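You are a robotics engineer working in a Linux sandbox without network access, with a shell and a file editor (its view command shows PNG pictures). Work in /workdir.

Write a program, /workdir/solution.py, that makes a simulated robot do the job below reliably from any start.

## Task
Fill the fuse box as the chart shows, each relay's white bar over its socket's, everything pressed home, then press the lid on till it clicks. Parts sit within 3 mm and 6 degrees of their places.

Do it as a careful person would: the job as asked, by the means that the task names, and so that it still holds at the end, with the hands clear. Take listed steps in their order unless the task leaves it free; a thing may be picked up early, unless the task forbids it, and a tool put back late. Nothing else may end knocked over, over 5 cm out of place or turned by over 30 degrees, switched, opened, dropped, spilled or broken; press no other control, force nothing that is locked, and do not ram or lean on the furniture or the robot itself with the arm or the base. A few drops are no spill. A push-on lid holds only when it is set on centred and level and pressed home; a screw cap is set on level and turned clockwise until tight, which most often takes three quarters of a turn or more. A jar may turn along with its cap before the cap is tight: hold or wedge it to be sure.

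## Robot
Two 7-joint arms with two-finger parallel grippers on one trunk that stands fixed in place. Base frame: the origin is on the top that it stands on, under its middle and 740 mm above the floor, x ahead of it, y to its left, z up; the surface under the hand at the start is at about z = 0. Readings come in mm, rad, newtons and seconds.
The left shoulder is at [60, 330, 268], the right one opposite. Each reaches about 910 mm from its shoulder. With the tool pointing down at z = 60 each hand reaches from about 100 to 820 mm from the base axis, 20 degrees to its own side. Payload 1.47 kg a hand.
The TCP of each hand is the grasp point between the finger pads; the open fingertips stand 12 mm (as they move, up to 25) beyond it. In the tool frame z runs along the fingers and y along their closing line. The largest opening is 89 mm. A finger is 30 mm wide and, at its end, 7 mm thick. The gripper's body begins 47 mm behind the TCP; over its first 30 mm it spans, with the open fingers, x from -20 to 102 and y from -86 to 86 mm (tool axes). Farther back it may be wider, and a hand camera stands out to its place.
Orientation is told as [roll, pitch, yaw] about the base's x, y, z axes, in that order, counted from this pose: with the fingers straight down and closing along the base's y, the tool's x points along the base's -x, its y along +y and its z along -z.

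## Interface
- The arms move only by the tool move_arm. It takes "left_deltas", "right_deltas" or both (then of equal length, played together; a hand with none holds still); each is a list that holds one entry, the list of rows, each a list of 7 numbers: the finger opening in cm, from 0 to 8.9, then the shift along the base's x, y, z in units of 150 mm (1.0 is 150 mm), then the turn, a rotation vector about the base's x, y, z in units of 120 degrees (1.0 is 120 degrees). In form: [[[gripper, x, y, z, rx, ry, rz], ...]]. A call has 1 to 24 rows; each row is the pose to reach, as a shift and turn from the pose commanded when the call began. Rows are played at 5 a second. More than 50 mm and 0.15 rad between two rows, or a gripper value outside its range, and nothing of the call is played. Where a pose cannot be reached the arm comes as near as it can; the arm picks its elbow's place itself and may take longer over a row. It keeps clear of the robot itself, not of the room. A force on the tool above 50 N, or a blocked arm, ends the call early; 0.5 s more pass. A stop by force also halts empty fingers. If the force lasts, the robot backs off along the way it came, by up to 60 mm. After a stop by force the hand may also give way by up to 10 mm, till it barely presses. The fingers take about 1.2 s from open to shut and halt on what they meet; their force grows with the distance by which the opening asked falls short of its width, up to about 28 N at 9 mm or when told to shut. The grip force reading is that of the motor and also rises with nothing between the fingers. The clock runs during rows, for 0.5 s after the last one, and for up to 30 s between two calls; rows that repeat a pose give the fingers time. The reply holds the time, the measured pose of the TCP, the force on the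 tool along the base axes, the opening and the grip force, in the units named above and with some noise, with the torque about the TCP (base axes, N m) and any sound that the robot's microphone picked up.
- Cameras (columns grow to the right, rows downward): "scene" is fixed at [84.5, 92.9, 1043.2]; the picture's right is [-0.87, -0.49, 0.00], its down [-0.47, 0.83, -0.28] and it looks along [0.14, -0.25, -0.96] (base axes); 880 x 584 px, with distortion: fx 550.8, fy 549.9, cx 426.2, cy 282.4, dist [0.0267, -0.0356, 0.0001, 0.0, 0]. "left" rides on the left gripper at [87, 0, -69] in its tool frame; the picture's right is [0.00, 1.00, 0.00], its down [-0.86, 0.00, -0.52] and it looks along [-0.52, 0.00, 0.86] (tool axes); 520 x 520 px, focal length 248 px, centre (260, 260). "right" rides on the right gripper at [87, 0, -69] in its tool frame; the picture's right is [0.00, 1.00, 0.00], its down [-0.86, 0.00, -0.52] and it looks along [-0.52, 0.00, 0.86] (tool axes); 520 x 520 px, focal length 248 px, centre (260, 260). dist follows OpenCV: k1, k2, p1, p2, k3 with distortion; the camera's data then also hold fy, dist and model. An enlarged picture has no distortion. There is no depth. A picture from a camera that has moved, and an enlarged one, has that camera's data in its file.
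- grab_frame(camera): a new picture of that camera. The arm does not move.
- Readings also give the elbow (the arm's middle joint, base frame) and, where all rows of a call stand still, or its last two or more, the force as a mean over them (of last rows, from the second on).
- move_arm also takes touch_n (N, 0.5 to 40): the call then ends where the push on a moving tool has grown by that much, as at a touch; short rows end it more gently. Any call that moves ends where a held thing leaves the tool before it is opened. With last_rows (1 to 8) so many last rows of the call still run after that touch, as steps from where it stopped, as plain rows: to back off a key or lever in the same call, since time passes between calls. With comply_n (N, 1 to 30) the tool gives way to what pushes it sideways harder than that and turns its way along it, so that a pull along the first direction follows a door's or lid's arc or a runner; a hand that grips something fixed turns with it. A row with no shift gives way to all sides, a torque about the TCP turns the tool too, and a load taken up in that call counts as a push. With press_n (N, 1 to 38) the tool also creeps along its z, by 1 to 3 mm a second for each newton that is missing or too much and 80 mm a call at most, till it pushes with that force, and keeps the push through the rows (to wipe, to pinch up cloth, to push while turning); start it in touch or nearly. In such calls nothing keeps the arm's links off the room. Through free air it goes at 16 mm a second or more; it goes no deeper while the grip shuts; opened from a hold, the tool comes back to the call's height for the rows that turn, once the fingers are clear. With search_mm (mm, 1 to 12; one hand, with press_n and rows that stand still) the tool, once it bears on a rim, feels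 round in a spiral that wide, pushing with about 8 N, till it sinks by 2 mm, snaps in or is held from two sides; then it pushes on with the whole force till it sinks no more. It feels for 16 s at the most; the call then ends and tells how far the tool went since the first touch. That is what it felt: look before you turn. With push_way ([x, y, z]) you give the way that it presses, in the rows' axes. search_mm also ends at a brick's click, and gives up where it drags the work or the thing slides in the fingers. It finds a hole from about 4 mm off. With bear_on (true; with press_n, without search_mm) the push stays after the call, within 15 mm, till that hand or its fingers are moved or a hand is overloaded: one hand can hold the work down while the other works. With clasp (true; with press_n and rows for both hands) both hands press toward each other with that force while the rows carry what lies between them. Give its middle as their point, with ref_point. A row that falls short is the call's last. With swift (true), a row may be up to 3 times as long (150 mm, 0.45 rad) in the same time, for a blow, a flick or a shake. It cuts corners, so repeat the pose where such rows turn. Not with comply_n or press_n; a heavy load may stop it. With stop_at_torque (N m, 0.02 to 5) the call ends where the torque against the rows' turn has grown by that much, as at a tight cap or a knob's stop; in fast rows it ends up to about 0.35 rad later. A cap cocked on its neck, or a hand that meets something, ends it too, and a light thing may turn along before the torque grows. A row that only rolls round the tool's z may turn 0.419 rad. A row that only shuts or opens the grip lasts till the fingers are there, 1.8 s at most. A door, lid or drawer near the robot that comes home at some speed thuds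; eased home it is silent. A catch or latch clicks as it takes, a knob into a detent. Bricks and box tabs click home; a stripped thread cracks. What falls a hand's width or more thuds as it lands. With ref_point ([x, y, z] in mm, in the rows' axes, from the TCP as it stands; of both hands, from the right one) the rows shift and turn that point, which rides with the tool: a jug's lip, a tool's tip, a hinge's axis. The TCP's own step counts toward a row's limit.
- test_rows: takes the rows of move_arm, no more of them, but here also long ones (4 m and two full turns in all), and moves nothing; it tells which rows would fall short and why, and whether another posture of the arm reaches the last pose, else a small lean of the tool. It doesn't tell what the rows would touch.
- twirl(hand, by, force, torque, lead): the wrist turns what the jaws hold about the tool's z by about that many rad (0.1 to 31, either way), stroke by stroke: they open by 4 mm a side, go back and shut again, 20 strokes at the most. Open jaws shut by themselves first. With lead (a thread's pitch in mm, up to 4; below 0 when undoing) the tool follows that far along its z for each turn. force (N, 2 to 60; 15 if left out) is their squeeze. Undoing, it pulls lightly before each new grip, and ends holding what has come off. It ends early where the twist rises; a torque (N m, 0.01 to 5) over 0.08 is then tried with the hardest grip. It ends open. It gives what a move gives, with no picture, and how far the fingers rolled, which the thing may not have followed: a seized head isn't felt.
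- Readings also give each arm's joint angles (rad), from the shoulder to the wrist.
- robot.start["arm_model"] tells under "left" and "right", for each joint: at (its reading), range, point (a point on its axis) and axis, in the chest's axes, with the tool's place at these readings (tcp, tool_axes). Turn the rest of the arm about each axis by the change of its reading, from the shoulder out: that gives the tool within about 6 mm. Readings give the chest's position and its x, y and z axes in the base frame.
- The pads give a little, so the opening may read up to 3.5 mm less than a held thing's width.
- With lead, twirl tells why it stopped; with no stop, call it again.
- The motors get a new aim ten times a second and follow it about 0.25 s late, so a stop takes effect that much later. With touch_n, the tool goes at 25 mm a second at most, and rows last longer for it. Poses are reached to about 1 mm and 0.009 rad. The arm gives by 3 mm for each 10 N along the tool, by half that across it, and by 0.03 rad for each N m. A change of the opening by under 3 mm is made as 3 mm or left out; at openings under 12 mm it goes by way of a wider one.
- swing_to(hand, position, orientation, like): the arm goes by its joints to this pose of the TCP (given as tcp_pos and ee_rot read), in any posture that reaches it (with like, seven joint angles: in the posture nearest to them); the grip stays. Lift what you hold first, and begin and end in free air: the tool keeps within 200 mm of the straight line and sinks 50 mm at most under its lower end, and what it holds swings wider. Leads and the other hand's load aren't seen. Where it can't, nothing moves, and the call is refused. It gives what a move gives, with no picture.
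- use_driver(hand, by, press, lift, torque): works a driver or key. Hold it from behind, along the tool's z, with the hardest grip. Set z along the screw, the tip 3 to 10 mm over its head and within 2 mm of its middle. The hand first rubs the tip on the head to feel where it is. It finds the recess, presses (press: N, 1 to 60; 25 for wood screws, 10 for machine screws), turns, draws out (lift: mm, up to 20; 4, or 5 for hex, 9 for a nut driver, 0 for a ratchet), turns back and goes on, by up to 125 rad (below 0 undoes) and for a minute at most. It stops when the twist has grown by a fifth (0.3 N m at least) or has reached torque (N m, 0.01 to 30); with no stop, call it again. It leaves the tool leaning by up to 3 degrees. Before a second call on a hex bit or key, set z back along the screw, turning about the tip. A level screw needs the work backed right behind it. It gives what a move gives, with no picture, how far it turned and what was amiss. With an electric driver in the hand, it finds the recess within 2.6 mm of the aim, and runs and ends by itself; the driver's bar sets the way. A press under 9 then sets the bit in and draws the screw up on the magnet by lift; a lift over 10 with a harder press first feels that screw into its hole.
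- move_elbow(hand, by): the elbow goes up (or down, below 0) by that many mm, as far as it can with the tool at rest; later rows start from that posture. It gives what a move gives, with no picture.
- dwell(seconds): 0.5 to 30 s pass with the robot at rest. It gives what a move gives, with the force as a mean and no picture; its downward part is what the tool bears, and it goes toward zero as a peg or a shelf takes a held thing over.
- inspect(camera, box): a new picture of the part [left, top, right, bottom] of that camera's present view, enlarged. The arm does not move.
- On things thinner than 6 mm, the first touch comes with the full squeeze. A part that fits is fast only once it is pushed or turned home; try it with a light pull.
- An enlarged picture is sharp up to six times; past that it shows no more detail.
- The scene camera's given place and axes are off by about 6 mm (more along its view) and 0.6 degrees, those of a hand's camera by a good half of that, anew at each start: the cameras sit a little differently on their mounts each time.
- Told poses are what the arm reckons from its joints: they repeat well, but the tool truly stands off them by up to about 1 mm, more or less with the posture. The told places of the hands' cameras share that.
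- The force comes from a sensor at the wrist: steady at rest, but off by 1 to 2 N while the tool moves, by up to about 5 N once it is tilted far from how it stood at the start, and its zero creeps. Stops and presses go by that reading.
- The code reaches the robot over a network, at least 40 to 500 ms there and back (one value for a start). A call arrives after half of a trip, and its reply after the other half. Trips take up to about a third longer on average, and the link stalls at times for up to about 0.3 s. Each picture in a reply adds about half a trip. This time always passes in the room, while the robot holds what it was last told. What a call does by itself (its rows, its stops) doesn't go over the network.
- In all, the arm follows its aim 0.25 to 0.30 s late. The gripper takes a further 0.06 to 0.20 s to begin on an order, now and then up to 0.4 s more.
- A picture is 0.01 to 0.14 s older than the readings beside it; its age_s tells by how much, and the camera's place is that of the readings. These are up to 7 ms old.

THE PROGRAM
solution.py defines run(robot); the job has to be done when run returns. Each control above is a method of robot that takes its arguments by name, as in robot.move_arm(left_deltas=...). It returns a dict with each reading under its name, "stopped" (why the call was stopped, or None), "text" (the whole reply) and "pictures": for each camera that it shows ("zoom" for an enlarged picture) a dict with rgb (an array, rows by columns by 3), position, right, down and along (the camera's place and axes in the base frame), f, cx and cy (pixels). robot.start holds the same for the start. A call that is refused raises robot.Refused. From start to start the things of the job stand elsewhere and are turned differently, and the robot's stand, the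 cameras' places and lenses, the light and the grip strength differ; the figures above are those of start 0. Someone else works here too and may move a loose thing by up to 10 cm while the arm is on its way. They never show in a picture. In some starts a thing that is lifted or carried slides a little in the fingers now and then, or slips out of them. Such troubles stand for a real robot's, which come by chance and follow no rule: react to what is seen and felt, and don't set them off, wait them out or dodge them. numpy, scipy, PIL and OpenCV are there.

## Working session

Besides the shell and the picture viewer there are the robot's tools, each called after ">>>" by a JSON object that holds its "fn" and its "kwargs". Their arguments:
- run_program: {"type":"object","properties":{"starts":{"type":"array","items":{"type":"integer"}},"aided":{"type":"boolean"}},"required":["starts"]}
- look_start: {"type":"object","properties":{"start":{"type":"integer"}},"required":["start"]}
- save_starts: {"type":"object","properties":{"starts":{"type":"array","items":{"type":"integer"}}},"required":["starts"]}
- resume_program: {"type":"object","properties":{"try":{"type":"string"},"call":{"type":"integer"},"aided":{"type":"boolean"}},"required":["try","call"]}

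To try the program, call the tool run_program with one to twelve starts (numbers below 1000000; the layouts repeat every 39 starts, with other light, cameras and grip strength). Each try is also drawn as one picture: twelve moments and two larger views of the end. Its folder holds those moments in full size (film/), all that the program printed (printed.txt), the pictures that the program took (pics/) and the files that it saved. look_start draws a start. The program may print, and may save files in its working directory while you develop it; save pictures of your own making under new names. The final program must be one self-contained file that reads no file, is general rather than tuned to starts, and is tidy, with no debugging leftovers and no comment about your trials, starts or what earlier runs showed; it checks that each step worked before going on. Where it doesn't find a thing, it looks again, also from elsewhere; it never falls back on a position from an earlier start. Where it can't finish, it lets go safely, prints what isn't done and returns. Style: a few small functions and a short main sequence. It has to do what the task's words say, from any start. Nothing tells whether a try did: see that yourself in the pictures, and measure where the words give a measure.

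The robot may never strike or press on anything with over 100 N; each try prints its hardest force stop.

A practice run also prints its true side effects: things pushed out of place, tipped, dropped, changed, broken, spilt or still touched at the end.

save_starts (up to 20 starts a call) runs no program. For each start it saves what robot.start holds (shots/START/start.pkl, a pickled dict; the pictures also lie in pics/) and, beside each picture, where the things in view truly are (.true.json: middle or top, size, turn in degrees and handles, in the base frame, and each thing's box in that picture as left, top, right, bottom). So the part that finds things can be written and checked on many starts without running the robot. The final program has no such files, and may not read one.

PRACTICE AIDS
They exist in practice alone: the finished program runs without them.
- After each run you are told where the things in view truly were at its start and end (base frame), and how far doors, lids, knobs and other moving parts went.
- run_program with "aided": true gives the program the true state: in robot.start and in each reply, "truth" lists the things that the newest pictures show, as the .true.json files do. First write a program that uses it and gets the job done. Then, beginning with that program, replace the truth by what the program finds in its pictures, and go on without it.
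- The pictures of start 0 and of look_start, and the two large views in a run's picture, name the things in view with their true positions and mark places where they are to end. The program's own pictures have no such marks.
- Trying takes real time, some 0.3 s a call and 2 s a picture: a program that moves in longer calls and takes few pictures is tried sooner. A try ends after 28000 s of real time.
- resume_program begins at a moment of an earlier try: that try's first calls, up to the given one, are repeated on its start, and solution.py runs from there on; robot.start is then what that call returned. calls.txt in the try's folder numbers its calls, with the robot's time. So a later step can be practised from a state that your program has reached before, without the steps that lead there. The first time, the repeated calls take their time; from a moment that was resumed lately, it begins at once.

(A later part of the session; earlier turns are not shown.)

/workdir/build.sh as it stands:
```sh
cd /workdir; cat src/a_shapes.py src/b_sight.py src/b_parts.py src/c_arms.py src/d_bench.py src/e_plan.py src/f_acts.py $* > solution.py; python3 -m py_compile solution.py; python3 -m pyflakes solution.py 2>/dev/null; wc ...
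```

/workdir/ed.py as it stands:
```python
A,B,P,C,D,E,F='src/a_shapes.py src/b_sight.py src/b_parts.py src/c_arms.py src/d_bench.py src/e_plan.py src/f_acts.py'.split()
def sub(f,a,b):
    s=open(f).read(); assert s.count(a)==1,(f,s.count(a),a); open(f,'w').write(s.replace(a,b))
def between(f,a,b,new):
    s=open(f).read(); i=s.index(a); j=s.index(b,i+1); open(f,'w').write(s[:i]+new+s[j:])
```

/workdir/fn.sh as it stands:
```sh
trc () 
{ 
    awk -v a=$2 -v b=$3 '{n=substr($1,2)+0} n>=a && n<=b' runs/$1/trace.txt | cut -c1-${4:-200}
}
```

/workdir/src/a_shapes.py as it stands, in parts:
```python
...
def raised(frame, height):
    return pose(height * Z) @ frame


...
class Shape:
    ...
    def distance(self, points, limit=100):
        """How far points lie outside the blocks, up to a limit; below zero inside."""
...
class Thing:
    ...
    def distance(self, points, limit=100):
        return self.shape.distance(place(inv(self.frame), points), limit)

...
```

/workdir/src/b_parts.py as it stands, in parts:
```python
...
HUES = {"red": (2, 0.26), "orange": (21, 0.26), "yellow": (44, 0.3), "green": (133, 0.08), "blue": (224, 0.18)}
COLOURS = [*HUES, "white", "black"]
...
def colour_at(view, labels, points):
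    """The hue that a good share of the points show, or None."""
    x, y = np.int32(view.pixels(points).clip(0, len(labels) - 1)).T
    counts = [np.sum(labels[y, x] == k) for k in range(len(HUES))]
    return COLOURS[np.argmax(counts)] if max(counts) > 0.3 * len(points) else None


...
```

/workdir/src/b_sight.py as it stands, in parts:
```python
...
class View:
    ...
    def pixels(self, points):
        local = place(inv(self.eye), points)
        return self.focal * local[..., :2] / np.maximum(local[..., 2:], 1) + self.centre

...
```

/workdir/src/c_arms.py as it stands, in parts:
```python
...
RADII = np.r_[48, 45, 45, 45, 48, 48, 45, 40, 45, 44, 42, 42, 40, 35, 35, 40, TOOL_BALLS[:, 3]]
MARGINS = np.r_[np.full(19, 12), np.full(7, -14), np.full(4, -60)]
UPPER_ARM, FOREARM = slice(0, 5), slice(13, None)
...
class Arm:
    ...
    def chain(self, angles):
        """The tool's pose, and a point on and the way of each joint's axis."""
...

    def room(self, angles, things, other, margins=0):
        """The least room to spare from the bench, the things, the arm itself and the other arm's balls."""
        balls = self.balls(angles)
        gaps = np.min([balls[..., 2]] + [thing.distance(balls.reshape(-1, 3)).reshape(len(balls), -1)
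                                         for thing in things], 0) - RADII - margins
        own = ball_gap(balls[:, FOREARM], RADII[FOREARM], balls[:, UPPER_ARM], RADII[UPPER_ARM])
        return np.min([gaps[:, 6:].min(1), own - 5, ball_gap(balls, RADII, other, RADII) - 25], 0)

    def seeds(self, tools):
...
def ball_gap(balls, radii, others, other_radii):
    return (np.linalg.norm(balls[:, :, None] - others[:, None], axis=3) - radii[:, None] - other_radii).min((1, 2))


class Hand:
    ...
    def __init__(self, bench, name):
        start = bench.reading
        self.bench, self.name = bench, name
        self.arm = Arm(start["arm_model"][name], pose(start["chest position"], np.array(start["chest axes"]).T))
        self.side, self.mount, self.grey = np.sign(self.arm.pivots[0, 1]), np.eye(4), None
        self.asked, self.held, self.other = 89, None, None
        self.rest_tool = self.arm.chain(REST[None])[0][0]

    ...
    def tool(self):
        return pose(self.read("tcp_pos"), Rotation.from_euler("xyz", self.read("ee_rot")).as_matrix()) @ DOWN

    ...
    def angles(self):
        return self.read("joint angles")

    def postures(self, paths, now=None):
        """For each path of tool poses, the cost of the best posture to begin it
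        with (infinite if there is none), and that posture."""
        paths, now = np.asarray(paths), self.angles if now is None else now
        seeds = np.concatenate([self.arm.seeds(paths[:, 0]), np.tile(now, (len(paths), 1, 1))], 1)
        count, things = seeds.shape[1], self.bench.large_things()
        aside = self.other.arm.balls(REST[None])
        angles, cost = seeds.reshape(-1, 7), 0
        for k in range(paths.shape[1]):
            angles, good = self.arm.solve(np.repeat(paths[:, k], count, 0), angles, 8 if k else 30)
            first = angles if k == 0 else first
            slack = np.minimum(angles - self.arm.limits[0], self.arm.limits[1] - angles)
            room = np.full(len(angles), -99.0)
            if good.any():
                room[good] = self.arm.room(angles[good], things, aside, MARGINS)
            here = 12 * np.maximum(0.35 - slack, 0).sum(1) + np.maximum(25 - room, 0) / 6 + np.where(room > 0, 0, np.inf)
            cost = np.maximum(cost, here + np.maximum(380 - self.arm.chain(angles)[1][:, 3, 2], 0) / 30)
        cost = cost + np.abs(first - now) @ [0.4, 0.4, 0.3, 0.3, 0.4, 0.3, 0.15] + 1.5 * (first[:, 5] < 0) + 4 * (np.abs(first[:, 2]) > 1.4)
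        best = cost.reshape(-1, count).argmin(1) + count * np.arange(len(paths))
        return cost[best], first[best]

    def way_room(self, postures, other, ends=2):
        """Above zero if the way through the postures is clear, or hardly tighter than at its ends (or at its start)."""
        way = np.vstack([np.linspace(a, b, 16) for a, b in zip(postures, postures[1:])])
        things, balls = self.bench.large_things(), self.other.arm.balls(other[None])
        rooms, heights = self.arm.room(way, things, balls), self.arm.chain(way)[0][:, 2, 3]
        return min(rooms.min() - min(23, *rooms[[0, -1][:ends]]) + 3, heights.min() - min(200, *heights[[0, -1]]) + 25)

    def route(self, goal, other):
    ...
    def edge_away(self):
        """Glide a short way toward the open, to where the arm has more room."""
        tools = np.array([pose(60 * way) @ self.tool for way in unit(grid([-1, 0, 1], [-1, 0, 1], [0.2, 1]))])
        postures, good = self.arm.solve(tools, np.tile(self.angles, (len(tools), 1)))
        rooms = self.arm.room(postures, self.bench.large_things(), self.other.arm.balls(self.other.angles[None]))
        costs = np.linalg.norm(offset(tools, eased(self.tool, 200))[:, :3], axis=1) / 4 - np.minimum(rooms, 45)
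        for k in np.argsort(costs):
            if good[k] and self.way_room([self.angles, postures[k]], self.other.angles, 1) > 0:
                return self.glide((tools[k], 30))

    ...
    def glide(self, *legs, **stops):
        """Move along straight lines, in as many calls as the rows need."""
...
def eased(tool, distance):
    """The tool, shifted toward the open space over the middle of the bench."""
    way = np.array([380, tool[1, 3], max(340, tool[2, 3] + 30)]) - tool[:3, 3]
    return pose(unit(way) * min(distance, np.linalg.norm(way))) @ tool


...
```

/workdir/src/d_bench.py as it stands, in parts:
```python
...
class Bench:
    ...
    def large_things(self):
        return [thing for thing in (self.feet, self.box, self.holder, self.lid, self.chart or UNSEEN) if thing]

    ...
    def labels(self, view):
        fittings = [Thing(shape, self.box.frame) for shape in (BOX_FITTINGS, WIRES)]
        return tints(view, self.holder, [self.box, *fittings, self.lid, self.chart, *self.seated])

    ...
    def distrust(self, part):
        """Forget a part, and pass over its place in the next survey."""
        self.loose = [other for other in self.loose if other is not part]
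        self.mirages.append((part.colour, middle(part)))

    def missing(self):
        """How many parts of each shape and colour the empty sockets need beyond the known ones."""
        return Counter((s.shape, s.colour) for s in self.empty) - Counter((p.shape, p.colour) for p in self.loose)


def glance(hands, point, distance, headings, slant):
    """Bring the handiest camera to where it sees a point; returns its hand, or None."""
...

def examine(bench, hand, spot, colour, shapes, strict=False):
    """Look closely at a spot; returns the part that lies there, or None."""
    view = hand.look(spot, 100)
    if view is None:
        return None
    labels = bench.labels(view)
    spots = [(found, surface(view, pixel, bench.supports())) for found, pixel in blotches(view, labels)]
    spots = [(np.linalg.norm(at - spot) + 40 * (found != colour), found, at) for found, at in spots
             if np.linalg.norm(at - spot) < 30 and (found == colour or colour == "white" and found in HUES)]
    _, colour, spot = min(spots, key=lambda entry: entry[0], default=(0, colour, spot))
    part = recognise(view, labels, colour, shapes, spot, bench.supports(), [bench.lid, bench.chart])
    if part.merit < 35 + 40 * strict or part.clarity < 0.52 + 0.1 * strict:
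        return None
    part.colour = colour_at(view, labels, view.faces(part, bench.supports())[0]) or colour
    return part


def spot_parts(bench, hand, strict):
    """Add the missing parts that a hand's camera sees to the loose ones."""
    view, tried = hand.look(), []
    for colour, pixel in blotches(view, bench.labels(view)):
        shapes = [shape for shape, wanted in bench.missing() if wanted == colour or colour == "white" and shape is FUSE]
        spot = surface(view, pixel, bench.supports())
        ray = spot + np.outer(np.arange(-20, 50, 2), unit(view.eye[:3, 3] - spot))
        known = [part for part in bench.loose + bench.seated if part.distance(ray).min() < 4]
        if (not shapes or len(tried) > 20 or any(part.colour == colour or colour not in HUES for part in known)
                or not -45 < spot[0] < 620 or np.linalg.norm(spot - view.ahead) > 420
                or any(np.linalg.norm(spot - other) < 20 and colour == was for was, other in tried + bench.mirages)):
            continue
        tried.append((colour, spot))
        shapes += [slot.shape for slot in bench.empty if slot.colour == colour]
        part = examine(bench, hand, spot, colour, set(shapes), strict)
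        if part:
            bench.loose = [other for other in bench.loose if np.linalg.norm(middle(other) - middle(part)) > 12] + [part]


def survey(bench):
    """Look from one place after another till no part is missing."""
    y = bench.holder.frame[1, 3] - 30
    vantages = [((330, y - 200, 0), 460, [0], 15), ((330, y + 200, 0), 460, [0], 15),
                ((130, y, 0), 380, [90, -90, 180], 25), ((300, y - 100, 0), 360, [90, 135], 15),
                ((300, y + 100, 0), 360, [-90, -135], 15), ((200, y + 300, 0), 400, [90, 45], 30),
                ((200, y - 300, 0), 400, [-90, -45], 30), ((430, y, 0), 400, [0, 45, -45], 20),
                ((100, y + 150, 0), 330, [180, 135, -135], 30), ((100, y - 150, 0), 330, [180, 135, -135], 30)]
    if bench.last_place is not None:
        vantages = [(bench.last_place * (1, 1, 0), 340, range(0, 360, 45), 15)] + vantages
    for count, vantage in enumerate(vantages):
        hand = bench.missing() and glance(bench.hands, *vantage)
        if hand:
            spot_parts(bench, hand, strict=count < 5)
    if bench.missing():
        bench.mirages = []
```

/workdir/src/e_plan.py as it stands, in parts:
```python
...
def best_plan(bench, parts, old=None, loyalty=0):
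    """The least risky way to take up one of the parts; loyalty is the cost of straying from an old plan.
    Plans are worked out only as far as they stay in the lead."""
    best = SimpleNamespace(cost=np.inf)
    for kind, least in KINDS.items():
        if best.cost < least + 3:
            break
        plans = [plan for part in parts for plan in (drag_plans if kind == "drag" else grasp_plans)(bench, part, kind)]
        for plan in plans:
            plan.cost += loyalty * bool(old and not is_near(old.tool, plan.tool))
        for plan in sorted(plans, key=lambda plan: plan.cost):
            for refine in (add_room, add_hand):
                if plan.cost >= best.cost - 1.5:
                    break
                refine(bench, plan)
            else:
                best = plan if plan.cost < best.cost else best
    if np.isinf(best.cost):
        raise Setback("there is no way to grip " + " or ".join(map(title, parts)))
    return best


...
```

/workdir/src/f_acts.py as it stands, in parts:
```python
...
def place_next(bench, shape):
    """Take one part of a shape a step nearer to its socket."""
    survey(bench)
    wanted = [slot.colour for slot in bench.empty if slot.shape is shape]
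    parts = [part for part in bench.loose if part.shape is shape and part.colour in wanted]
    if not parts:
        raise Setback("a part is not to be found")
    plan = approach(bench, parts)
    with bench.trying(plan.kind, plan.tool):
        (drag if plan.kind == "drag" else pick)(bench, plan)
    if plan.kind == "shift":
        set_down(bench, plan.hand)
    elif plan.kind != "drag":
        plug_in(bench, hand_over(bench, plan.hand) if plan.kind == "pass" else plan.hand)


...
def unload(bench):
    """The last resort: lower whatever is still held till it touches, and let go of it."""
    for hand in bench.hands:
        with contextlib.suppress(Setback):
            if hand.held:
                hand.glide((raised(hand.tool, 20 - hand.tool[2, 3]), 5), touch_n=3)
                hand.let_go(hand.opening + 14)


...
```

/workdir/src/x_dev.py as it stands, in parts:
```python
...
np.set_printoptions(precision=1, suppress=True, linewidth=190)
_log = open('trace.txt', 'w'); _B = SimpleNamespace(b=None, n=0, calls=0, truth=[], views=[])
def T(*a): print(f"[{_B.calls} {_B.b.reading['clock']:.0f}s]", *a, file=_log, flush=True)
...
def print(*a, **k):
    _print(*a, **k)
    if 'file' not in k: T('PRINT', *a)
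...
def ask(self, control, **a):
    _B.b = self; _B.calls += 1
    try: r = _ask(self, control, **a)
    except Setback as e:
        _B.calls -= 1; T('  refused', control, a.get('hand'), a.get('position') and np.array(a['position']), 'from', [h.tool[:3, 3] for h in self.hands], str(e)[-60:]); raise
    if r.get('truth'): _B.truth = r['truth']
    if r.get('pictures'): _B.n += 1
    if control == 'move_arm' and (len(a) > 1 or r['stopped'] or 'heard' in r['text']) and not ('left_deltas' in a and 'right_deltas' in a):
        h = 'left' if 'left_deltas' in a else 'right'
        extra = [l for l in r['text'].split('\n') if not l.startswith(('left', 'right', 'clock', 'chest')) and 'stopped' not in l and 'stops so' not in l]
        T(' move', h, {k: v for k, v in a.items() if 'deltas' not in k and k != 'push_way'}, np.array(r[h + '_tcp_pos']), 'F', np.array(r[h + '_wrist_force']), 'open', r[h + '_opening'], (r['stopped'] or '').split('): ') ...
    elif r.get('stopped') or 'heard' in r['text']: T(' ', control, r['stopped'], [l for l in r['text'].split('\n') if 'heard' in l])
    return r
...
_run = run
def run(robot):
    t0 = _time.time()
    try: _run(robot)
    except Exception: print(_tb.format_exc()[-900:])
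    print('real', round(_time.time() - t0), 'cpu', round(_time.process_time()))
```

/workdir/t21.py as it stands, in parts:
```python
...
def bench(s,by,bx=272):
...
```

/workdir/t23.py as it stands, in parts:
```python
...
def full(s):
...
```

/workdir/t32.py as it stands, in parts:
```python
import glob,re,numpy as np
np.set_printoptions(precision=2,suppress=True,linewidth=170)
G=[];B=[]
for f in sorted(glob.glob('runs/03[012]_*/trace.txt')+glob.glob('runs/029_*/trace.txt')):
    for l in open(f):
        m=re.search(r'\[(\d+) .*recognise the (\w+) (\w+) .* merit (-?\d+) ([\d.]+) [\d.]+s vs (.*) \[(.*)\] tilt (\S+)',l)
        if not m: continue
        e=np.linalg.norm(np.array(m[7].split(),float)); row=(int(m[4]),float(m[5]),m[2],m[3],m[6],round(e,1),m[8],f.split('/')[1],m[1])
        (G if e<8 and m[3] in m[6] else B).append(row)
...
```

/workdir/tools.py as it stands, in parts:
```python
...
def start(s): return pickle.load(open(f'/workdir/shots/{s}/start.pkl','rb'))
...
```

```bash
cd /workdir && cp -r src src_w7_start && cat > e70.py <<'EOF'
from ed import *
# per-thing rooms
sub(C,'''    def room(self, angles, things, other, margins=0):
        """The least room to spare from the bench, the things, the arm itself and the other arm's balls."""
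        balls = self.balls(angles)
        gaps = np.min([balls[..., 2]] + [thing.distance(balls.reshape(-1, 3)).reshape(len(balls), -1)
                                         for thing in things], 0) - RADII - margins
        own = ball_gap(balls[:, FOREARM], RADII[FOREARM], balls[:, UPPER_ARM], RADII[UPPER_ARM])
        return np.min([gaps[:, 6:].min(1), own - 5, ball_gap(balls, RADII, other, RADII) - 25], 0)
''','''    def rooms(self, angles, things, other, margins=0):
        """A row of room to spare for each of: the arm itself, the other arm's balls, the bench and the things."""
        balls = self.balls(angles)
        gaps = np.array([balls[..., 2]] + [thing.distance(balls) for thing in things]) - RADII - margins
        own = ball_gap(balls[:, FOREARM], RADII[FOREARM], balls[:, UPPER_ARM], RADII[UPPER_ARM])
        return np.vstack([own - 5, ball_gap(balls, RADII, other, RADII) - 25, gaps[..., 6:].min(2)])
''')
sub(C,"room[good] = self.arm.room(angles[good], things, aside, MARGINS)","room[good] = self.arm.rooms(angles[good], things, aside, MARGINS).min(0)")
sub(C,'''        rooms, heights = self.arm.room(way, things, balls), self.arm.chain(way)[0][:, 2, 3]
        return min(rooms.min() - min(23, *rooms[[0, -1][:ends]]) + 3, heights.min() - min(200, *heights[[0, -1]]) + 25)
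''','''        rooms, heights = self.arm.rooms(way, things, balls), self.arm.chain(way)[0][:, 2, 3]
        at_ends = rooms[:, [0, -1][:ends]].min(1)
        wanted = np.full(len(rooms), min(23, at_ends.min()))
        wanted[2:] = np.minimum(at_ends[2:], max(wanted[0], 16))
        return min((rooms.min(1) - wanted).min() + 3, heights.min() - min(200, *heights[[0, -1]]) + 25)
''')
sub(C,"rooms = self.arm.room(postures, self.bench.large_things(), self.other.arm.balls(self.other.angles[None]))",
      "rooms = self.arm.rooms(postures, self.bench.large_things(), self.other.arm.balls(self.other.angles[None])).min(0)")
sub(C,"self.asked, self.held, self.other = 89, None, None","self.asked, self.held, self.other = 40, None, None")
# first move
sub(D,'''    for hand in bench.hands:
        hand.glide((eased(hand.tool, 100), 35))
''','''    for hand in bench.hands:
        high = raised(hand.tool, max(345 - hand.tool[2, 3], 0))
        hand.glide((high, 25), (high, 25), (eased(high, 100), 35))
''')
# colour: dark stays black
sub(P,'''    """The hue that a good share of the points show, or None."""
    x, y = np.int32(view.pixels(points).clip(0, len(labels) - 1)).T
    counts = [np.sum(labels[y, x] == k) for k in range(len(HUES))]
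    return COLOURS[np.argmax(counts)] if max(counts) > 0.3 * len(points) else None
''','''    """The hue that a good share of the points show, and more of them than show black; or None."""
    x, y = np.int32(view.pixels(points).clip(0, len(labels) - 1)).T
    *counts, _, black = [np.sum(labels[y, x] == k) for k in range(len(COLOURS))]
    return COLOURS[np.argmax(counts)] if max(counts) > max(0.3 * len(points), black) else None
''')
sub(D,'''def examine(bench, hand, spot, colour, shapes, strict=False):
    """Look closely at a spot; returns the part that lies there, or None."""''','''def examine(bench, hand, spot, colour, shapes, proof=35):
    """Look closely at a spot; returns the part that lies there, or None if the picture falls short of the proof."""''')
sub(D,"    if part.merit < 35 + 40 * strict or part.clarity < 0.52 + 0.1 * strict:\n",
      "    if part.merit < 35 or part.clarity < 0.5 + proof / 1500 or part.merit + 300 * (part.clarity - 0.52) < proof:\n")
sub(D,"part = examine(bench, hand, spot, colour, set(shapes), strict)","part = examine(bench, hand, spot, colour, set(shapes), 110 if strict else 35 if colour in HUES else 78)")
sub(D,'''def survey(bench):
    """Look from one place after another till no part is missing."""
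''','''def survey(bench, shape):
    """Look from one place after another till no part is missing; from the later places only for one shape."""
''')
sub(D,'''    for count, vantage in enumerate(vantages):
        hand = bench.missing() and glance(bench.hands, *vantage)
        if hand:
            spot_parts(bench, hand, strict=count < 5)
    if bench.missing():
        bench.mirages = []
''','''    for count, vantage in enumerate(vantages):
        if not any(count < 4 or lacking is shape for lacking, _ in bench.missing()):
            return
        hand = glance(bench.hands, *vantage)
        if hand:
            spot_parts(bench, hand, strict=count < 5)
    if bench.missing():
        spare = tally(bench.loose) - tally(bench.empty)  # one of these may be the missing part, taken for another
        bench.loose, bench.mirages = [part for part in bench.loose if (part.shape, part.colour) not in spare], []
''')
sub(D,'''        return Counter((s.shape, s.colour) for s in self.empty) - Counter((p.shape, p.colour) for p in self.loose)
''','''        return tally(self.empty) - tally(self.loose)


def tally(things):
    return Counter((thing.shape, thing.colour) for thing in things)
''')
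sub(F,"    survey(bench)\n","    survey(bench, shape)\n")
sub(E,'''    if np.isinf(best.cost):
        raise''','''    if np.isinf(best.cost):
        for part in parts:
            bench.distrust(part)
        raise''')
EOF
python3 e70.py && sh build.sh src/x_dev.py && grep -n "\.room(" src/*.py t*.py | head
```

```text
1768 solution.py
t24.py:8:    q=h.arm.solve(t[None],q)[0]; print(t[:3,3],q,h.arm.room(q,b.large_things(),h.other.arm.balls(L.REST[None])),h.arm.room(q,b.large_things(),h.other.arm.balls(L.REST[None]),L.MARGINS))
t24.py:14:    print(d,g,round(h.way_room([q[0],a[0]],L.REST,1),1),h.arm.room(a,b.large_things(),h.other.arm.balls(L.REST[None])),r)
t3.py:7:    print(h.rest, h.arm.chain(h.rest[None])[0][0][:3,3], h.arm.room(h.rest[None],[b.feet]))
t3.py:8:    t_,P,A=h.arm.chain(h.angles[None]); print((unit(P[0,4]-P[0,3])@A[0,4])*h.arm.side, h.arm.room(h.angles[None],[b.feet]))
t5.py:11:    way=np.linspace(q,g[0],9); print(h.arm.chain(way)[0][:,:3,3].T, h.arm.room(way,b.large_things()))
t5.py:12:    way=np.linspace(q,h.rest,9); print(h.arm.chain(way)[0][:,:3,3].T, h.arm.room(way,b.large_things()))
t6.py:15:    room=left.arm.room(q[None],[b.feet],right.arm.balls(right.rest[None]))[0]
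```

```bash
cd /workdir && python3 t32.py | cut -c1-130 | tail -12; cat > e71.py <<'EOF'
from ed import *
sub(D,"proof=35):","proof=0):")
sub(D,"part.clarity < 0.5 + proof / 1500 or","part.clarity < 0.52 or")
sub(D,"110 if strict else 35 if colour in HUES else 78)","110 if strict else 0 if colour in HUES else 78)")
X='src/x_dev.py'
sub(X,"    if r.get('truth'): _B.truth = r['truth']\n","    if r.get('truth'): _B.truth = r['truth']; _B.charts += [t for t in r['truth'] if 'chart' in t['name']]\n")
sub(X,"views=[])","views=[], charts=[])")
sub(X,"    t0 = _time.time()\n    try: _run(robot)\n","    t0 = _time.time(); _B.charts += [t for t in robot.start.get('truth', []) if 'chart' in t['name']]; n0 = len(_B.charts)\n    try:\n        _run(robot); _B.b.ask('grab_frame', camera='scene')\n        if _B.charts: print('chart moved', np.subtract(_B.charts[-1]['centre'], _B.charts[0]['centre']), _B.charts[-1]['yaw'] - _B.charts[0]['yaw'], 'seen at start' * n0)\n")
EOF
python3 e71.py && sh build.sh src/x_dev.py
```

```text
(59, 0.59, 'black', 'relay', 'yellow blade fuse', np.float64(67.1), '87', '032_start82', '733')
(62, 0.59, 'blue', 'fuse', 'blue blade fuse', np.float64(12.8), '180', '032_start81', '208')
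(62, 0.64, 'red', 'fuse', 'red blade fuse', np.float64(8.1), '36', '032_start83', '426')
(64, 0.63, 'blue', 'fuse', 'blue blade fuse', np.float64(12.2), '180', '032_start81', '222')
(67, 0.53, 'black', 'relay', 'red blade fuse', np.float64(234.0), '87', '032_start84', '164')
(68, 0.54, 'black', 'relay', 'red blade fuse', np.float64(233.1), '87', '032_start84', '233')
(68, 0.55, 'black', 'relay', 'lamp relay', np.float64(43.9), '0', '032_start82', '819')
(69, 0.55, 'black', 'relay', 'red blade fuse', np.float64(233.2), '87', '032_start84', '87')
(82, 0.68, 'black', 'relay', 'lamp relay', np.float64(10.8), '3', '032_start84', '105')
(84, 0.69, 'black', 'relay', 'lamp relay', np.float64(11.0), '3', '032_start84', '179')
(92, 0.7, 'red', 'fuse', 'red blade fuse', np.float64(10.2), '0', '030_start69', '39')
(99, 0.76, 'red', 'fuse', 'red blade fuse', np.float64(12.0), '14', '029_start26', '163')
1770 solution.py
```

```bash
cd /workdir && sed -i 's/in HUES else 78)/in HUES else 82)/' src/d_bench.py && sh build.sh src/x_dev.py
```

```text
1770 solution.py
```

>>> {"fn": "run_program", "kwargs": {"starts": [124,163,119,100,123,105], "aided": true}}

```text
start 124: the program ran to its end; ended at 848 s after 402 calls; force stops 0; side effects: none; picture: runs/035_start124/film.png
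truly, at the start (base frame, mm): yellow blade fuse middle [386.0, 219.0, 4.0], turned -162.0 degrees; red blade fuse middle [397.0, -85.0, 4.0], turned 144.0 degrees; green blade fuse middle [224.0, 279.0, 4.0], turned 139.0 degrees; blue blade fuse middle [402.0, -127.0, 4.0], turned 136.0 degrees; orange blade fuse middle [285.0, 235.0, 4.0], turned 158.0 degrees; green blade fuse middle [443.0, 146.0, 4.0], turned 64.0 degrees; white blade fuse middle [336.0, -61.0, 4.0], turned -80.0 degrees; lamp relay middle [443.0, 35.0, 19.0], turned -175.0 degrees; horn relay middle [255.0, -52.0, 19.0], turned 120.0 degrees; fuse box lid middle [204.0, -468.0, 39.0], turned 96.0 degrees; fuse chart middle [552.0, -247.0, 133.0], turned -85.0 degrees; insulating tape middle [710.0, -550.0, 10.0], turned -90.0 degrees
truly, at the end (base frame, mm): yellow blade fuse middle [245.0, -109.0, 50.0], turned -90.0 degrees; red blade fuse middle [245.0, -136.0, 50.0], turned 90.0 degrees; green blade fuse middle [245.0, -244.0, 50.0], turned 90.0 degrees; blue blade fuse middle [245.0, -190.0, 50.0], turned 90.0 degrees; orange blade fuse middle [245.0, -217.0, 50.0], turned 90.0 degrees; green blade fuse middle [245.0, -163.0, 50.0], turned -90.0 degrees; white blade fuse middle [245.0, -271.0, 50.0], turned 90.0 degrees; lamp relay middle [307.0, -215.0, 53.0], turned -90.0 degrees; flasher relay middle [307.0, -165.0, 53.0], turned -89.0 degrees; lamp relay middle [307.0, -115.0, 53.0], turned -90.0 degrees; horn relay middle [307.0, -265.0, 53.0], turned -90.0 degrees; fuse box lid middle [272.0, -190.0, 61.0], turned 90.0 degrees; notebook middle [660.0, 730.0, 7.0], turned -102.0 degrees; torch middle [700.0, -710.0, 22.0], turned -40.0 degrees
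Setback: the fingers got no proper hold of the red fuse
The box is filled and closed.
chart moved [0. 0. 0.] 0.0 seen at start
real 1079 cpu 221

start 163: the program ran to its end; ended at 852 s after 397 calls; force stops 0; side effects: none; picture: runs/035_start163/film.png
truly, at the start (base frame, mm): yellow blade fuse middle [386.0, 219.0, 4.0], turned -162.0 degrees; red blade fuse middle [397.0, -85.0, 4.0], turned 144.0 degrees; green blade fuse middle [224.0, 279.0, 4.0], turned 139.0 degrees; blue blade fuse middle [402.0, -127.0, 4.0], turned 136.0 degrees; orange blade fuse middle [285.0, 235.0, 4.0], turned 158.0 degrees; green blade fuse middle [443.0, 146.0, 4.0], turned 64.0 degrees; white blade fuse middle [336.0, -61.0, 4.0], turned -80.0 degrees; lamp relay middle [160.0, 75.0, 19.0], turned 43.0 degrees; flasher relay middle [104.0, 115.0, 19.0], turned 124.0 degrees; lamp relay middle [443.0, 35.0, 19.0], turned -175.0 degrees; horn relay middle [255.0, -52.0, 19.0], turned 120.0 degrees; fuse box lid middle [204.0, -468.0, 39.0], turned 96.0 degrees; fuse chart middle [552.0, -247.0, 133.0], turned -85.0 degrees; black wire spool middle [715.0, 140.0, 35.0], turned 90.0 degrees; insulating tape middle [710.0, -550.0, 10.0], turned -90.0 degrees; yellow wire spool middle [735.0, 250.0, 35.0], turned 90.0 degrees
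truly, at the end (base frame, mm): yellow blade fuse middle [245.0, -109.0, 50.0], turned -90.0 degrees; red blade fuse middle [245.0, -136.0, 50.0], turned 90.0 degrees; green blade fuse middle [245.0, -244.0, 50.0], turned 90.0 degrees; blue blade fuse middle [245.0, -190.0, 50.0], turned 90.0 degrees; orange blade fuse middle [245.0, -217.0, 50.0], turned 90.0 degrees; green blade fuse middle [245.0, -163.0, 50.0], turned -90.0 degrees; white blade fuse middle [245.0, -271.0, 50.0], turned 90.0 degrees; lamp relay middle [307.0, -215.0, 53.0], turned -90.0 degrees; flasher relay middle [307.0, -165.0, 53.0], turned -90.0 degrees; lamp relay middle [307.0, -114.0, 54.0], turned -90.0 degrees; horn relay middle [307.0, -265.0, 53.0], turned -90.0 degrees; fuse box lid middle [272.0, -190.0, 61.0], turned 90.0 degrees; torch middle [700.0, -710.0, 22.0], turned -40.0 degrees
Setback: the yellow relay is no longer where it was seen
The box is filled and closed.
chart moved [0. 0. 0.] 0.0 seen at start
real 1073 cpu 211

start 119: the program ran to its end; ended at 1016 s after 475 calls; force stops 0; side effects: none; picture: runs/035_start119/film.png
truly, at the start (base frame, mm): yellow blade fuse middle [377.0, 73.0, 4.0], turned -173.0 degrees; red blade fuse middle [90.0, 151.0, 4.0], turned 47.0 degrees; green blade fuse middle [148.0, 51.0, 4.0], turned 126.0 degrees; blue blade fuse middle [385.0, -93.0, 4.0], turned 133.0 degrees; orange blade fuse middle [159.0, -216.0, 4.0], turned 37.0 degrees; green blade fuse middle [186.0, 33.0, 4.0], turned 108.0 degrees; white blade fuse middle [113.0, 214.0, 4.0], turned -16.0 degrees; lamp relay middle [339.0, 264.0, 19.0], turned -179.0 degrees; flasher relay middle [330.0, 2.0, 14.0], turned 72.0 degrees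; lamp relay middle [381.0, -212.0, 14.0], turned 27.0 degrees; horn relay middle [414.0, 225.0, 19.0], turned 45.0 degrees; fuse box lid middle [273.0, -497.0, 39.0], turned -144.0 degrees; fuse chart middle [572.0, -175.0, 133.0], turned -100.0 degrees
truly, at the end (base frame, mm): yellow blade fuse middle [245.0, -59.0, 50.0], turned -90.0 degrees; red blade fuse middle [245.0, -86.0, 50.0], turned 90.0 degrees; green blade fuse middle [245.0, -113.0, 50.0], turned 90.0 degrees; blue blade fuse middle [245.0, -140.0, 50.0], turned -90.0 degrees; orange blade fuse middle [245.0, -167.0, 50.0], turned -90.0 degrees; green blade fuse middle [245.0, -194.0, 50.0], turned 90.0 degrees; white blade fuse middle [245.0, -221.0, 50.0], turned 90.0 degrees; lamp relay middle [307.0, -65.0, 53.0], turned -90.0 degrees; flasher relay middle [307.0, -115.0, 53.0], turned -90.0 degrees; lamp relay middle [307.0, -165.0, 53.0], turned -90.0 degrees; horn relay middle [307.0, -215.0, 53.0], turned -90.0 degrees; fuse box lid middle [272.0, -140.0, 61.0], turned -90.0 degrees; torch middle [700.0, -660.0, 22.0], turned -40.0 degrees
Setback: the fingers missed the lid's handle
The box is filled and closed.
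chart moved [0. 0. 0.] 0.0 seen at start
real 1184 cpu 158

start 100: the program ran to its end; ended at 831 s after 410 calls; force stops 0; side effects: none; picture: runs/035_start100/film.png
truly, at the start (base frame, mm): yellow blade fuse middle [120.0, 38.0, 4.0], turned -162.0 degrees; red blade fuse middle [395.0, -110.0, 4.0], turned -175.0 degrees; green blade fuse middle [229.0, 167.0, 4.0], turned 114.0 degrees; blue blade fuse middle [360.0, 80.0, 4.0], turned 2.0 degrees; orange blade fuse middle [142.0, -66.0, 4.0], turned 144.0 degrees; green blade fuse middle [169.0, 4.0, 4.0], turned 66.0 degrees; white blade fuse middle [376.0, 146.0, 4.0], turned 102.0 degrees; lamp relay middle [183.0, -281.0, 19.0], turned -126.0 degrees; flasher relay middle [429.0, 40.0, 19.0], turned -48.0 degrees; lamp relay middle [377.0, -198.0, 14.0], turned 77.0 degrees; horn relay middle [157.0, -207.0, 19.0], turned 2.0 degrees; fuse box lid middle [181.0, -489.0, 39.0], turned -17.0 degrees; fuse chart middle [560.0, -313.0, 133.0], turned -97.0 degrees; black wire spool middle [715.0, 90.0, 35.0], turned 90.0 degrees; yellow wire spool middle [735.0, 200.0, 35.0], turned 90.0 degrees; red wire spool middle [720.0, 310.0, 35.0], turned 90.0 degrees
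truly, at the end (base frame, mm): yellow blade fuse middle [245.0, -159.0, 50.0], turned 90.0 degrees; red blade fuse middle [245.0, -186.0, 50.0], turned -90.0 degrees; green blade fuse middle [245.0, -213.0, 50.0], turned 90.0 degrees; blue blade fuse middle [245.0, -240.0, 50.0], turned 90.0 degrees; orange blade fuse middle [245.0, -267.0, 50.0], turned 90.0 degrees; green blade fuse middle [245.0, -294.0, 50.0], turned 90.0 degrees; white blade fuse middle [245.0, -321.0, 50.0], turned 90.0 degrees; lamp relay middle [307.0, -264.0, 54.0], turned -90.0 degrees; flasher relay middle [307.0, -215.0, 53.0], turned -90.0 degrees; lamp relay middle [307.0, -165.0, 53.0], turned -90.0 degrees; horn relay middle [307.0, -315.0, 53.0], turned -90.0 degrees; fuse box lid middle [272.0, -240.0, 61.0], turned -90.0 degrees; notebook middle [660.0, 680.0, 7.0], turned -102.0 degrees; torch middle [700.0, -760.0, 22.0], turned -40.0 degrees; insulating tape middle [710.0, -600.0, 10.0], turned -90.0 degrees; brush set carton middle [140.0, 770.0, 10.0], turned 7.0 degrees
The box is filled and closed.
chart moved [ 12. -10.   0.] 4.0 seen at start
real 975 cpu 115

start 123: the program ran to its end; ended at 1005 s after 454 calls; force stops 0; side effects: none; picture: runs/035_start123/film.png
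truly, at the start (base frame, mm): yellow blade fuse middle [443.0, -89.0, 4.0], turned -60.0 degrees; red blade fuse middle [229.0, 237.0, 4.0], turned -177.0 degrees; green blade fuse middle [108.0, -29.0, 4.0], turned 100.0 degrees; blue blade fuse middle [51.0, 63.0, 4.0], turned 18.0 degrees; orange blade fuse middle [414.0, 3.0, 4.0], turned -33.0 degrees; green blade fuse middle [204.0, -282.0, 20.0], turned 1.0 degrees; white blade fuse middle [358.0, 98.0, 4.0], turned -134.0 degrees; lamp relay middle [160.0, -144.0, 19.0], turned -90.0 degrees; flasher relay middle [153.0, -276.0, 19.0], turned -83.0 degrees; lamp relay middle [436.0, -165.0, 19.0], turned 27.0 degrees; horn relay middle [357.0, -24.0, 19.0], turned 75.0 degrees; fuse box lid middle [213.0, -569.0, 39.0], turned 22.0 degrees; fuse chart middle [642.0, -227.0, 133.0], turned -90.0 degrees; black wire spool middle [715.0, 90.0, 35.0], turned 90.0 degrees; yellow wire spool middle [735.0, 200.0, 35.0], turned 90.0 degrees; red wire spool middle [720.0, 310.0, 35.0], turned 90.0 degrees
truly, at the end (base frame, mm): yellow blade fuse middle [245.0, -159.0, 50.0], turned 90.0 degrees; red blade fuse middle [245.0, -186.0, 50.0], turned 90.0 degrees; green blade fuse middle [245.0, -213.0, 50.0], turned 90.0 degrees; blue blade fuse middle [245.0, -240.0, 50.0], turned 90.0 degrees; orange blade fuse middle [245.0, -267.0, 50.0], turned 90.0 degrees; green blade fuse middle [245.0, -294.0, 50.0], turned 90.0 degrees; white blade fuse middle [245.0, -321.0, 50.0], turned 90.0 degrees; lamp relay middle [307.0, -164.0, 54.0], turned -90.0 degrees; flasher relay middle [307.0, -214.0, 54.0], turned -91.0 degrees; lamp relay middle [307.0, -264.0, 54.0], turned -91.0 degrees; horn relay middle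 [307.0, -314.0, 54.0], turned -90.0 degrees; fuse box lid middle [272.0, -240.0, 61.0], turned 90.0 degrees; notebook middle [660.0, 680.0, 7.0], turned -102.0 degrees; torch middle [700.0, -760.0, 22.0], turned -40.0 degrees; insulating tape middle [710.0, -600.0, 10.0], turned -90.0 degrees
Setback: the green fuse is no longer where it was seen
The box is filled and closed.
chart moved [0. 0. 0.] 0.0 seen at start
real 1279 cpu 229

start 105: the program ran to its end; ended at 819 s after 416 calls; force stops 0; side effects: none; picture: runs/035_start105/film.png
truly, at the start (base frame, mm): yellow blade fuse middle [385.0, -372.0, 4.0], turned -149.0 degrees; red blade fuse middle [380.0, -218.0, 4.0], turned -176.0 degrees; green blade fuse middle [389.0, 134.0, 4.0], turned -60.0 degrees; blue blade fuse middle [168.0, 150.0, 4.0], turned 144.0 degrees; orange blade fuse middle [118.0, -225.0, 4.0], turned 89.0 degrees; green blade fuse middle [118.0, 94.0, 4.0], turned -59.0 degrees; white blade fuse middle [251.0, 222.0, 4.0], turned 35.0 degrees; lamp relay middle [102.0, 162.0, 19.0], turned -96.0 degrees; flasher relay middle [372.0, -161.0, 19.0], turned -10.0 degrees; lamp relay middle [398.0, 54.0, 19.0], turned 87.0 degrees; horn relay middle [41.0, -91.0, 19.0], turned 132.0 degrees; fuse box lid middle [96.0, -555.0, 39.0], turned 117.0 degrees; fuse chart middle [586.0, -271.0, 133.0], turned -109.0 degrees
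truly, at the end (base frame, mm): yellow blade fuse middle [245.0, -159.0, 50.0], turned 90.0 degrees; red blade fuse middle [245.0, -186.0, 50.0], turned -90.0 degrees; green blade fuse middle [245.0, -213.0, 50.0], turned -90.0 degrees; blue blade fuse middle [245.0, -240.0, 50.0], turned 90.0 degrees; orange blade fuse middle [245.0, -267.0, 50.0], turned 90.0 degrees; green blade fuse middle [245.0, -294.0, 50.0], turned 90.0 degrees; white blade fuse middle [245.0, -321.0, 50.0], turned 90.0 degrees; lamp relay middle [307.0, -265.0, 53.0], turned -90.0 degrees; flasher relay middle [307.0, -215.0, 53.0], turned -90.0 degrees; lamp relay middle [307.0, -165.0, 53.0], turned -90.0 degrees; horn relay middle [307.0, -315.0, 53.0], turned -90.0 degrees; fuse box lid middle [272.0, -240.0, 61.0], turned 90.0 degrees; notebook middle [660.0, 680.0, 7.0], turned -102.0 degrees; torch middle [700.0, -760.0, 22.0], turned -40.0 degrees; insulating tape middle [710.0, -600.0, 10.0], turned -90.0 degrees; brush set carton middle [140.0, 770.0, 10.0], turned 7.0 degrees
Setback: the lid slipped from the right hand
The box is filled and closed.
chart moved [-6. 92.  0.] -3.0 seen at start
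real 1078 cpu 202
```

```bash
cd /workdir && . ./fn.sh; ls runs | tail -8; head -3 runs/035_start105/trace.txt; head -3 runs/035_start100/trace.txt; grep -n "lid" runs/035_start105/trace.txt | tail -20 | cut -c1-220; tail -32 runs/035_start105/trace.txt | cut -c1-200; ls runs/035_start105/film runs/035_start105/pics | head -30
```

```text
033_start85
034_start85
035_start100
035_start105
035_start119
035_start123
035_start124
035_start163
[13 23s] chart ['black', 'yellow', 'black', 'blue', 'yellow', 'red', 'green', 'blue', 'orange', 'green', 'white'] [ 558.7 -264.7  135. ] lid [  91.9 -559.6]
[21 46s] calib left [ 271.9 -240.9    0. ] [ 0.2 -0.  -0. ] [-1.1 -2.9 -1.3 -0.3  0.2  0.1]
[30 63s] calib right [ 271.7 -239.7    0. ] [ 0. -0. -0.] [ 0.3  1.1  4.6 -0.1  0.3  0.2]
[14 32s] chart ['black', 'yellow', 'black', 'blue', 'yellow', 'red', 'green', 'blue', 'orange', 'green', 'white'] [ 538.8 -312.6  133.1] lid [ 183.1 -491.4]
[22 55s] calib left [ 271.9 -238.8    0. ] [-0.1  0.   0. ] [ 2.7 -1.2 -1.4  0.  -0.1 -0.2]
[30 74s] calib right [ 271.9 -238.8    0. ] [0. 0. 0.] [ 4.3 -3.9  0.2 -0.1 -0.  -0.1]
1:[13 23s] chart ['black', 'yellow', 'black', 'blue', 'yellow', 'red', 'green', 'blue', 'orange', 'green', 'white'] [ 558.7 -264.7  135. ] lid [  91.9 -559.6]
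14:[44 68s]   recognise the black relay [ 182. -586.   14.] [27. 90.  0.] merit 31 0.29 11.4s vs fuse box lid [ 80.7 -33.7 -25. ] tilt 0
20:[50 68s]   recognise the black relay [ 104.2 -433.    14. ] [-152.8  -90.     0. ] merit 24 0.23 11.9s vs fuse box lid [  2.9 119.3 -25. ] tilt 0
21:[51 68s]   recognise the black relay [ 161.4 -545.5   14. ] [-152.9  -90.     0. ] merit 23 0.24 11.2s vs fuse box lid [ 60.1   6.8 -25. ] tilt 0
22:[52 68s]   recognise the black relay [ 139.4 -502.3   14. ] [-153.1  -90.     0. ] merit 21 0.23 11.8s vs fuse box lid [ 38.1  50.  -25. ] tilt 0
23:[53 68s]   recognise the black relay [ 115.8 -434.2   22.9] [ 27.6  20.2 -44. ] merit 26 0.22 12.0s vs fuse box lid [ 20.4 116.5 -20.1] tilt 0
181:[381 766s] lid [  96.2 -554.8    0. ] [27. -0. -0.] 1.7s
183:[386 774s]   lid fit [  95.9 -554.8    0.1] [27.   0.6 -0.1] change [-0.3  0.   0.1 -0.4  0.5 -0. ] 0.93 [([96.0, -555.0, 39.0], 117.0)]
187:[391 780s] PRINT Setback: the lid slipped from the right hand
188:[393 781s] lid [ 108.  -554.9   -0. ] [37.4 -0.   0. ] 1.9s
190:[398 792s]   lid fit [ 107.8 -554.4   -0.1] [37.1  0.5 -0.2] change [-0.2  0.5 -0.1 -0.5  0.3 -0.3] 0.91 [([108.0, -554.0, 39.0], 127.0)]
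193:[405 804s]   lid fit [ 271.8 -238.6   80.7] [-0.5 -0.7  0.7] change [-0.4 -0.1 -0.4  0.2 -0.6  0.3] 0.89 [([272.0, -239.0, 120.0], 89.0)]
[348 709s] plan the orange fuse pass right [ 117.  -158.4   26.5] [-90.9   3.    0. ]  open 42 w 29.1 cost 5.8 0.1s
[351 712s]  move right {'touch_n': 6} [ 117.6 -158.1   26.9] F [0.1 0.5 0.1] open 41.2  []
[352 716s]  grip right 28.8 24.2 [0.1 0.4 0.3]
[353 716s]  move right {'touch_n': 10} [ 117.3 -159.    47. ] F [-0.1  0.5  0. ] open 28.8  []
[354 719s]   meeting [380.6 -21.5 192.1] [-90.  45.   0.] [-89.8 -45.   -0.4] 0.1s
[354 719s]   refused swing_to right [380.6 -21.5 192.1] from [array([437.3, 713.4, 331.6]), array([ 117.1, -162.1,  159.9])] swing_to was refused: it found no way there; nothing moved
[355 721s]   refused swing_to right [380.6 -21.5 192.1] from [array([437.4, 713.3, 331.6]), array([309.7,  15.4, 200.4])] swing_to was refused: it found no way there; nothing moved
[360 730s]   in hand right [ 8.8  0.  24.1] change [ 2.2  0.6  0.4 -0.1 -0.4 -0.1] 0.72 vs orange blade fuse [0.  2.2 1.3] tilt 45
[362 732s]  move left {'touch_n': 8} [379.7  25.7 206.2] F [0.4 1.4 2.4] open 41.6  []
[363 735s]  grip left 29.3 24.1 [2.2 1.7 2.3]
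[371 746s]   in hand left [ 0.2 -0.6 36.6] change [-0.1  0.1  2.3 -0.3 -0.8 -0.6] 0.84 vs orange blade fuse [0.2 0.3 0.5] tilt 0
[372 746s]   box corr [ 0.3 -0.8  0.2] [ 0.2  0.1 -0. ]
[374 748s]  move left {'press_n': 12, 'comply_n': 1.5} [ 245.8 -268.2   87.1] F [-1.7  1.5 11.2] open 29.3  []
[375 750s]  move left {'press_n': 23, 'comply_n': 1.5} [ 245.4 -268.1   81.8] F [-1.2  0.5 21.5] open 29.3  ['heard: snap']
[381 766s] lid [  96.2 -554.8    0. ] [27. -0. -0.] 1.7s
[383 770s]   box corr [ 0.4 -0.   0.4] [-0.1  0.   0. ]
[386 774s]   lid fit [  95.9 -554.8    0.1] [27.   0.6 -0.1] change [-0.3  0.   0.1 -0.4  0.5 -0. ] 0.93 [([96.0, -555.0, 39.0], 117.0)]
[389 775s]  move right {'touch_n': 6} [  96.5 -554.3   84.8] F [-0.2  0.6  0.1] open 40.0  []
[390 778s]  grip right 16.0 23.6 [0.  0.8 0.2]
[391 778s]  move right {} [  96.7 -553.6  179.7] F [-0.1  0.7 -0.1] open 0.0 the held thing left the tool; the comman []
[391 780s] PRINT Setback: the lid slipped from the right hand
[393 781s] lid [ 108.  -554.9   -0. ] [37.4 -0.   0. ] 1.9s
[395 789s]   box corr [-0.   0.1  0.3] [-0. -0. -0.]
[398 792s]   lid fit [ 107.8 -554.4   -0.1] [37.1  0.5 -0.2] change [-0.2  0.5 -0.1 -0.5  0.3 -0.3] 0.91 [([108.0, -554.0, 39.0], 127.0)]
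[401 794s]  move right {'touch_n': 6} [ 108.  -553.5   84.7] F [-0.1  0.4  0.3] open 40.0  []
[402 797s]  grip right 16.0 24.1 [0.2 0.3 0.4]
[405 804s]   lid fit [ 271.8 -238.6   80.7] [-0.5 -0.7  0.7] change [-0.4 -0.1 -0.4  0.2 -0.6  0.3] 0.89 [([272.0, -239.0, 120.0], 89.0)]
[407 806s]  move right {'touch_n': 6} [ 272.2 -239.6  109.2] F [ 0.8  0.4 -1.8] open 16.0  []
[408 808s]  move right {'press_n': 12, 'comply_n': 1.5} [ 272.3 -240.2  106.4] F [-2.4 -1.4 11.4] open 16.0  ['heard: snap']
[411 819s] PRINT The box is filled and closed.
[412 819s] PRINT chart moved [-6. 92.  0.] -3.0 seen at start
[412 819s] PRINT real 1078 cpu 202
runs/035_start105/film:
00_0s.png
01_29s.png
02_68s.png
03_92s.png
04_138s.png
05_214s.png
06_275s.png
07_380s.png
08_471s.png
09_583s.png
10_804s.png
11_819s.png

runs/035_start105/pics:
000_left.json
000_left.png
000_right.json
000_right.png
000_scene.json
000_scene.png
008_left.json
008_left.png
012_right.json
012_right.png
015_right.json
015_right.png
016_zoom.json
016_zoom.png
020_zoom.json
```

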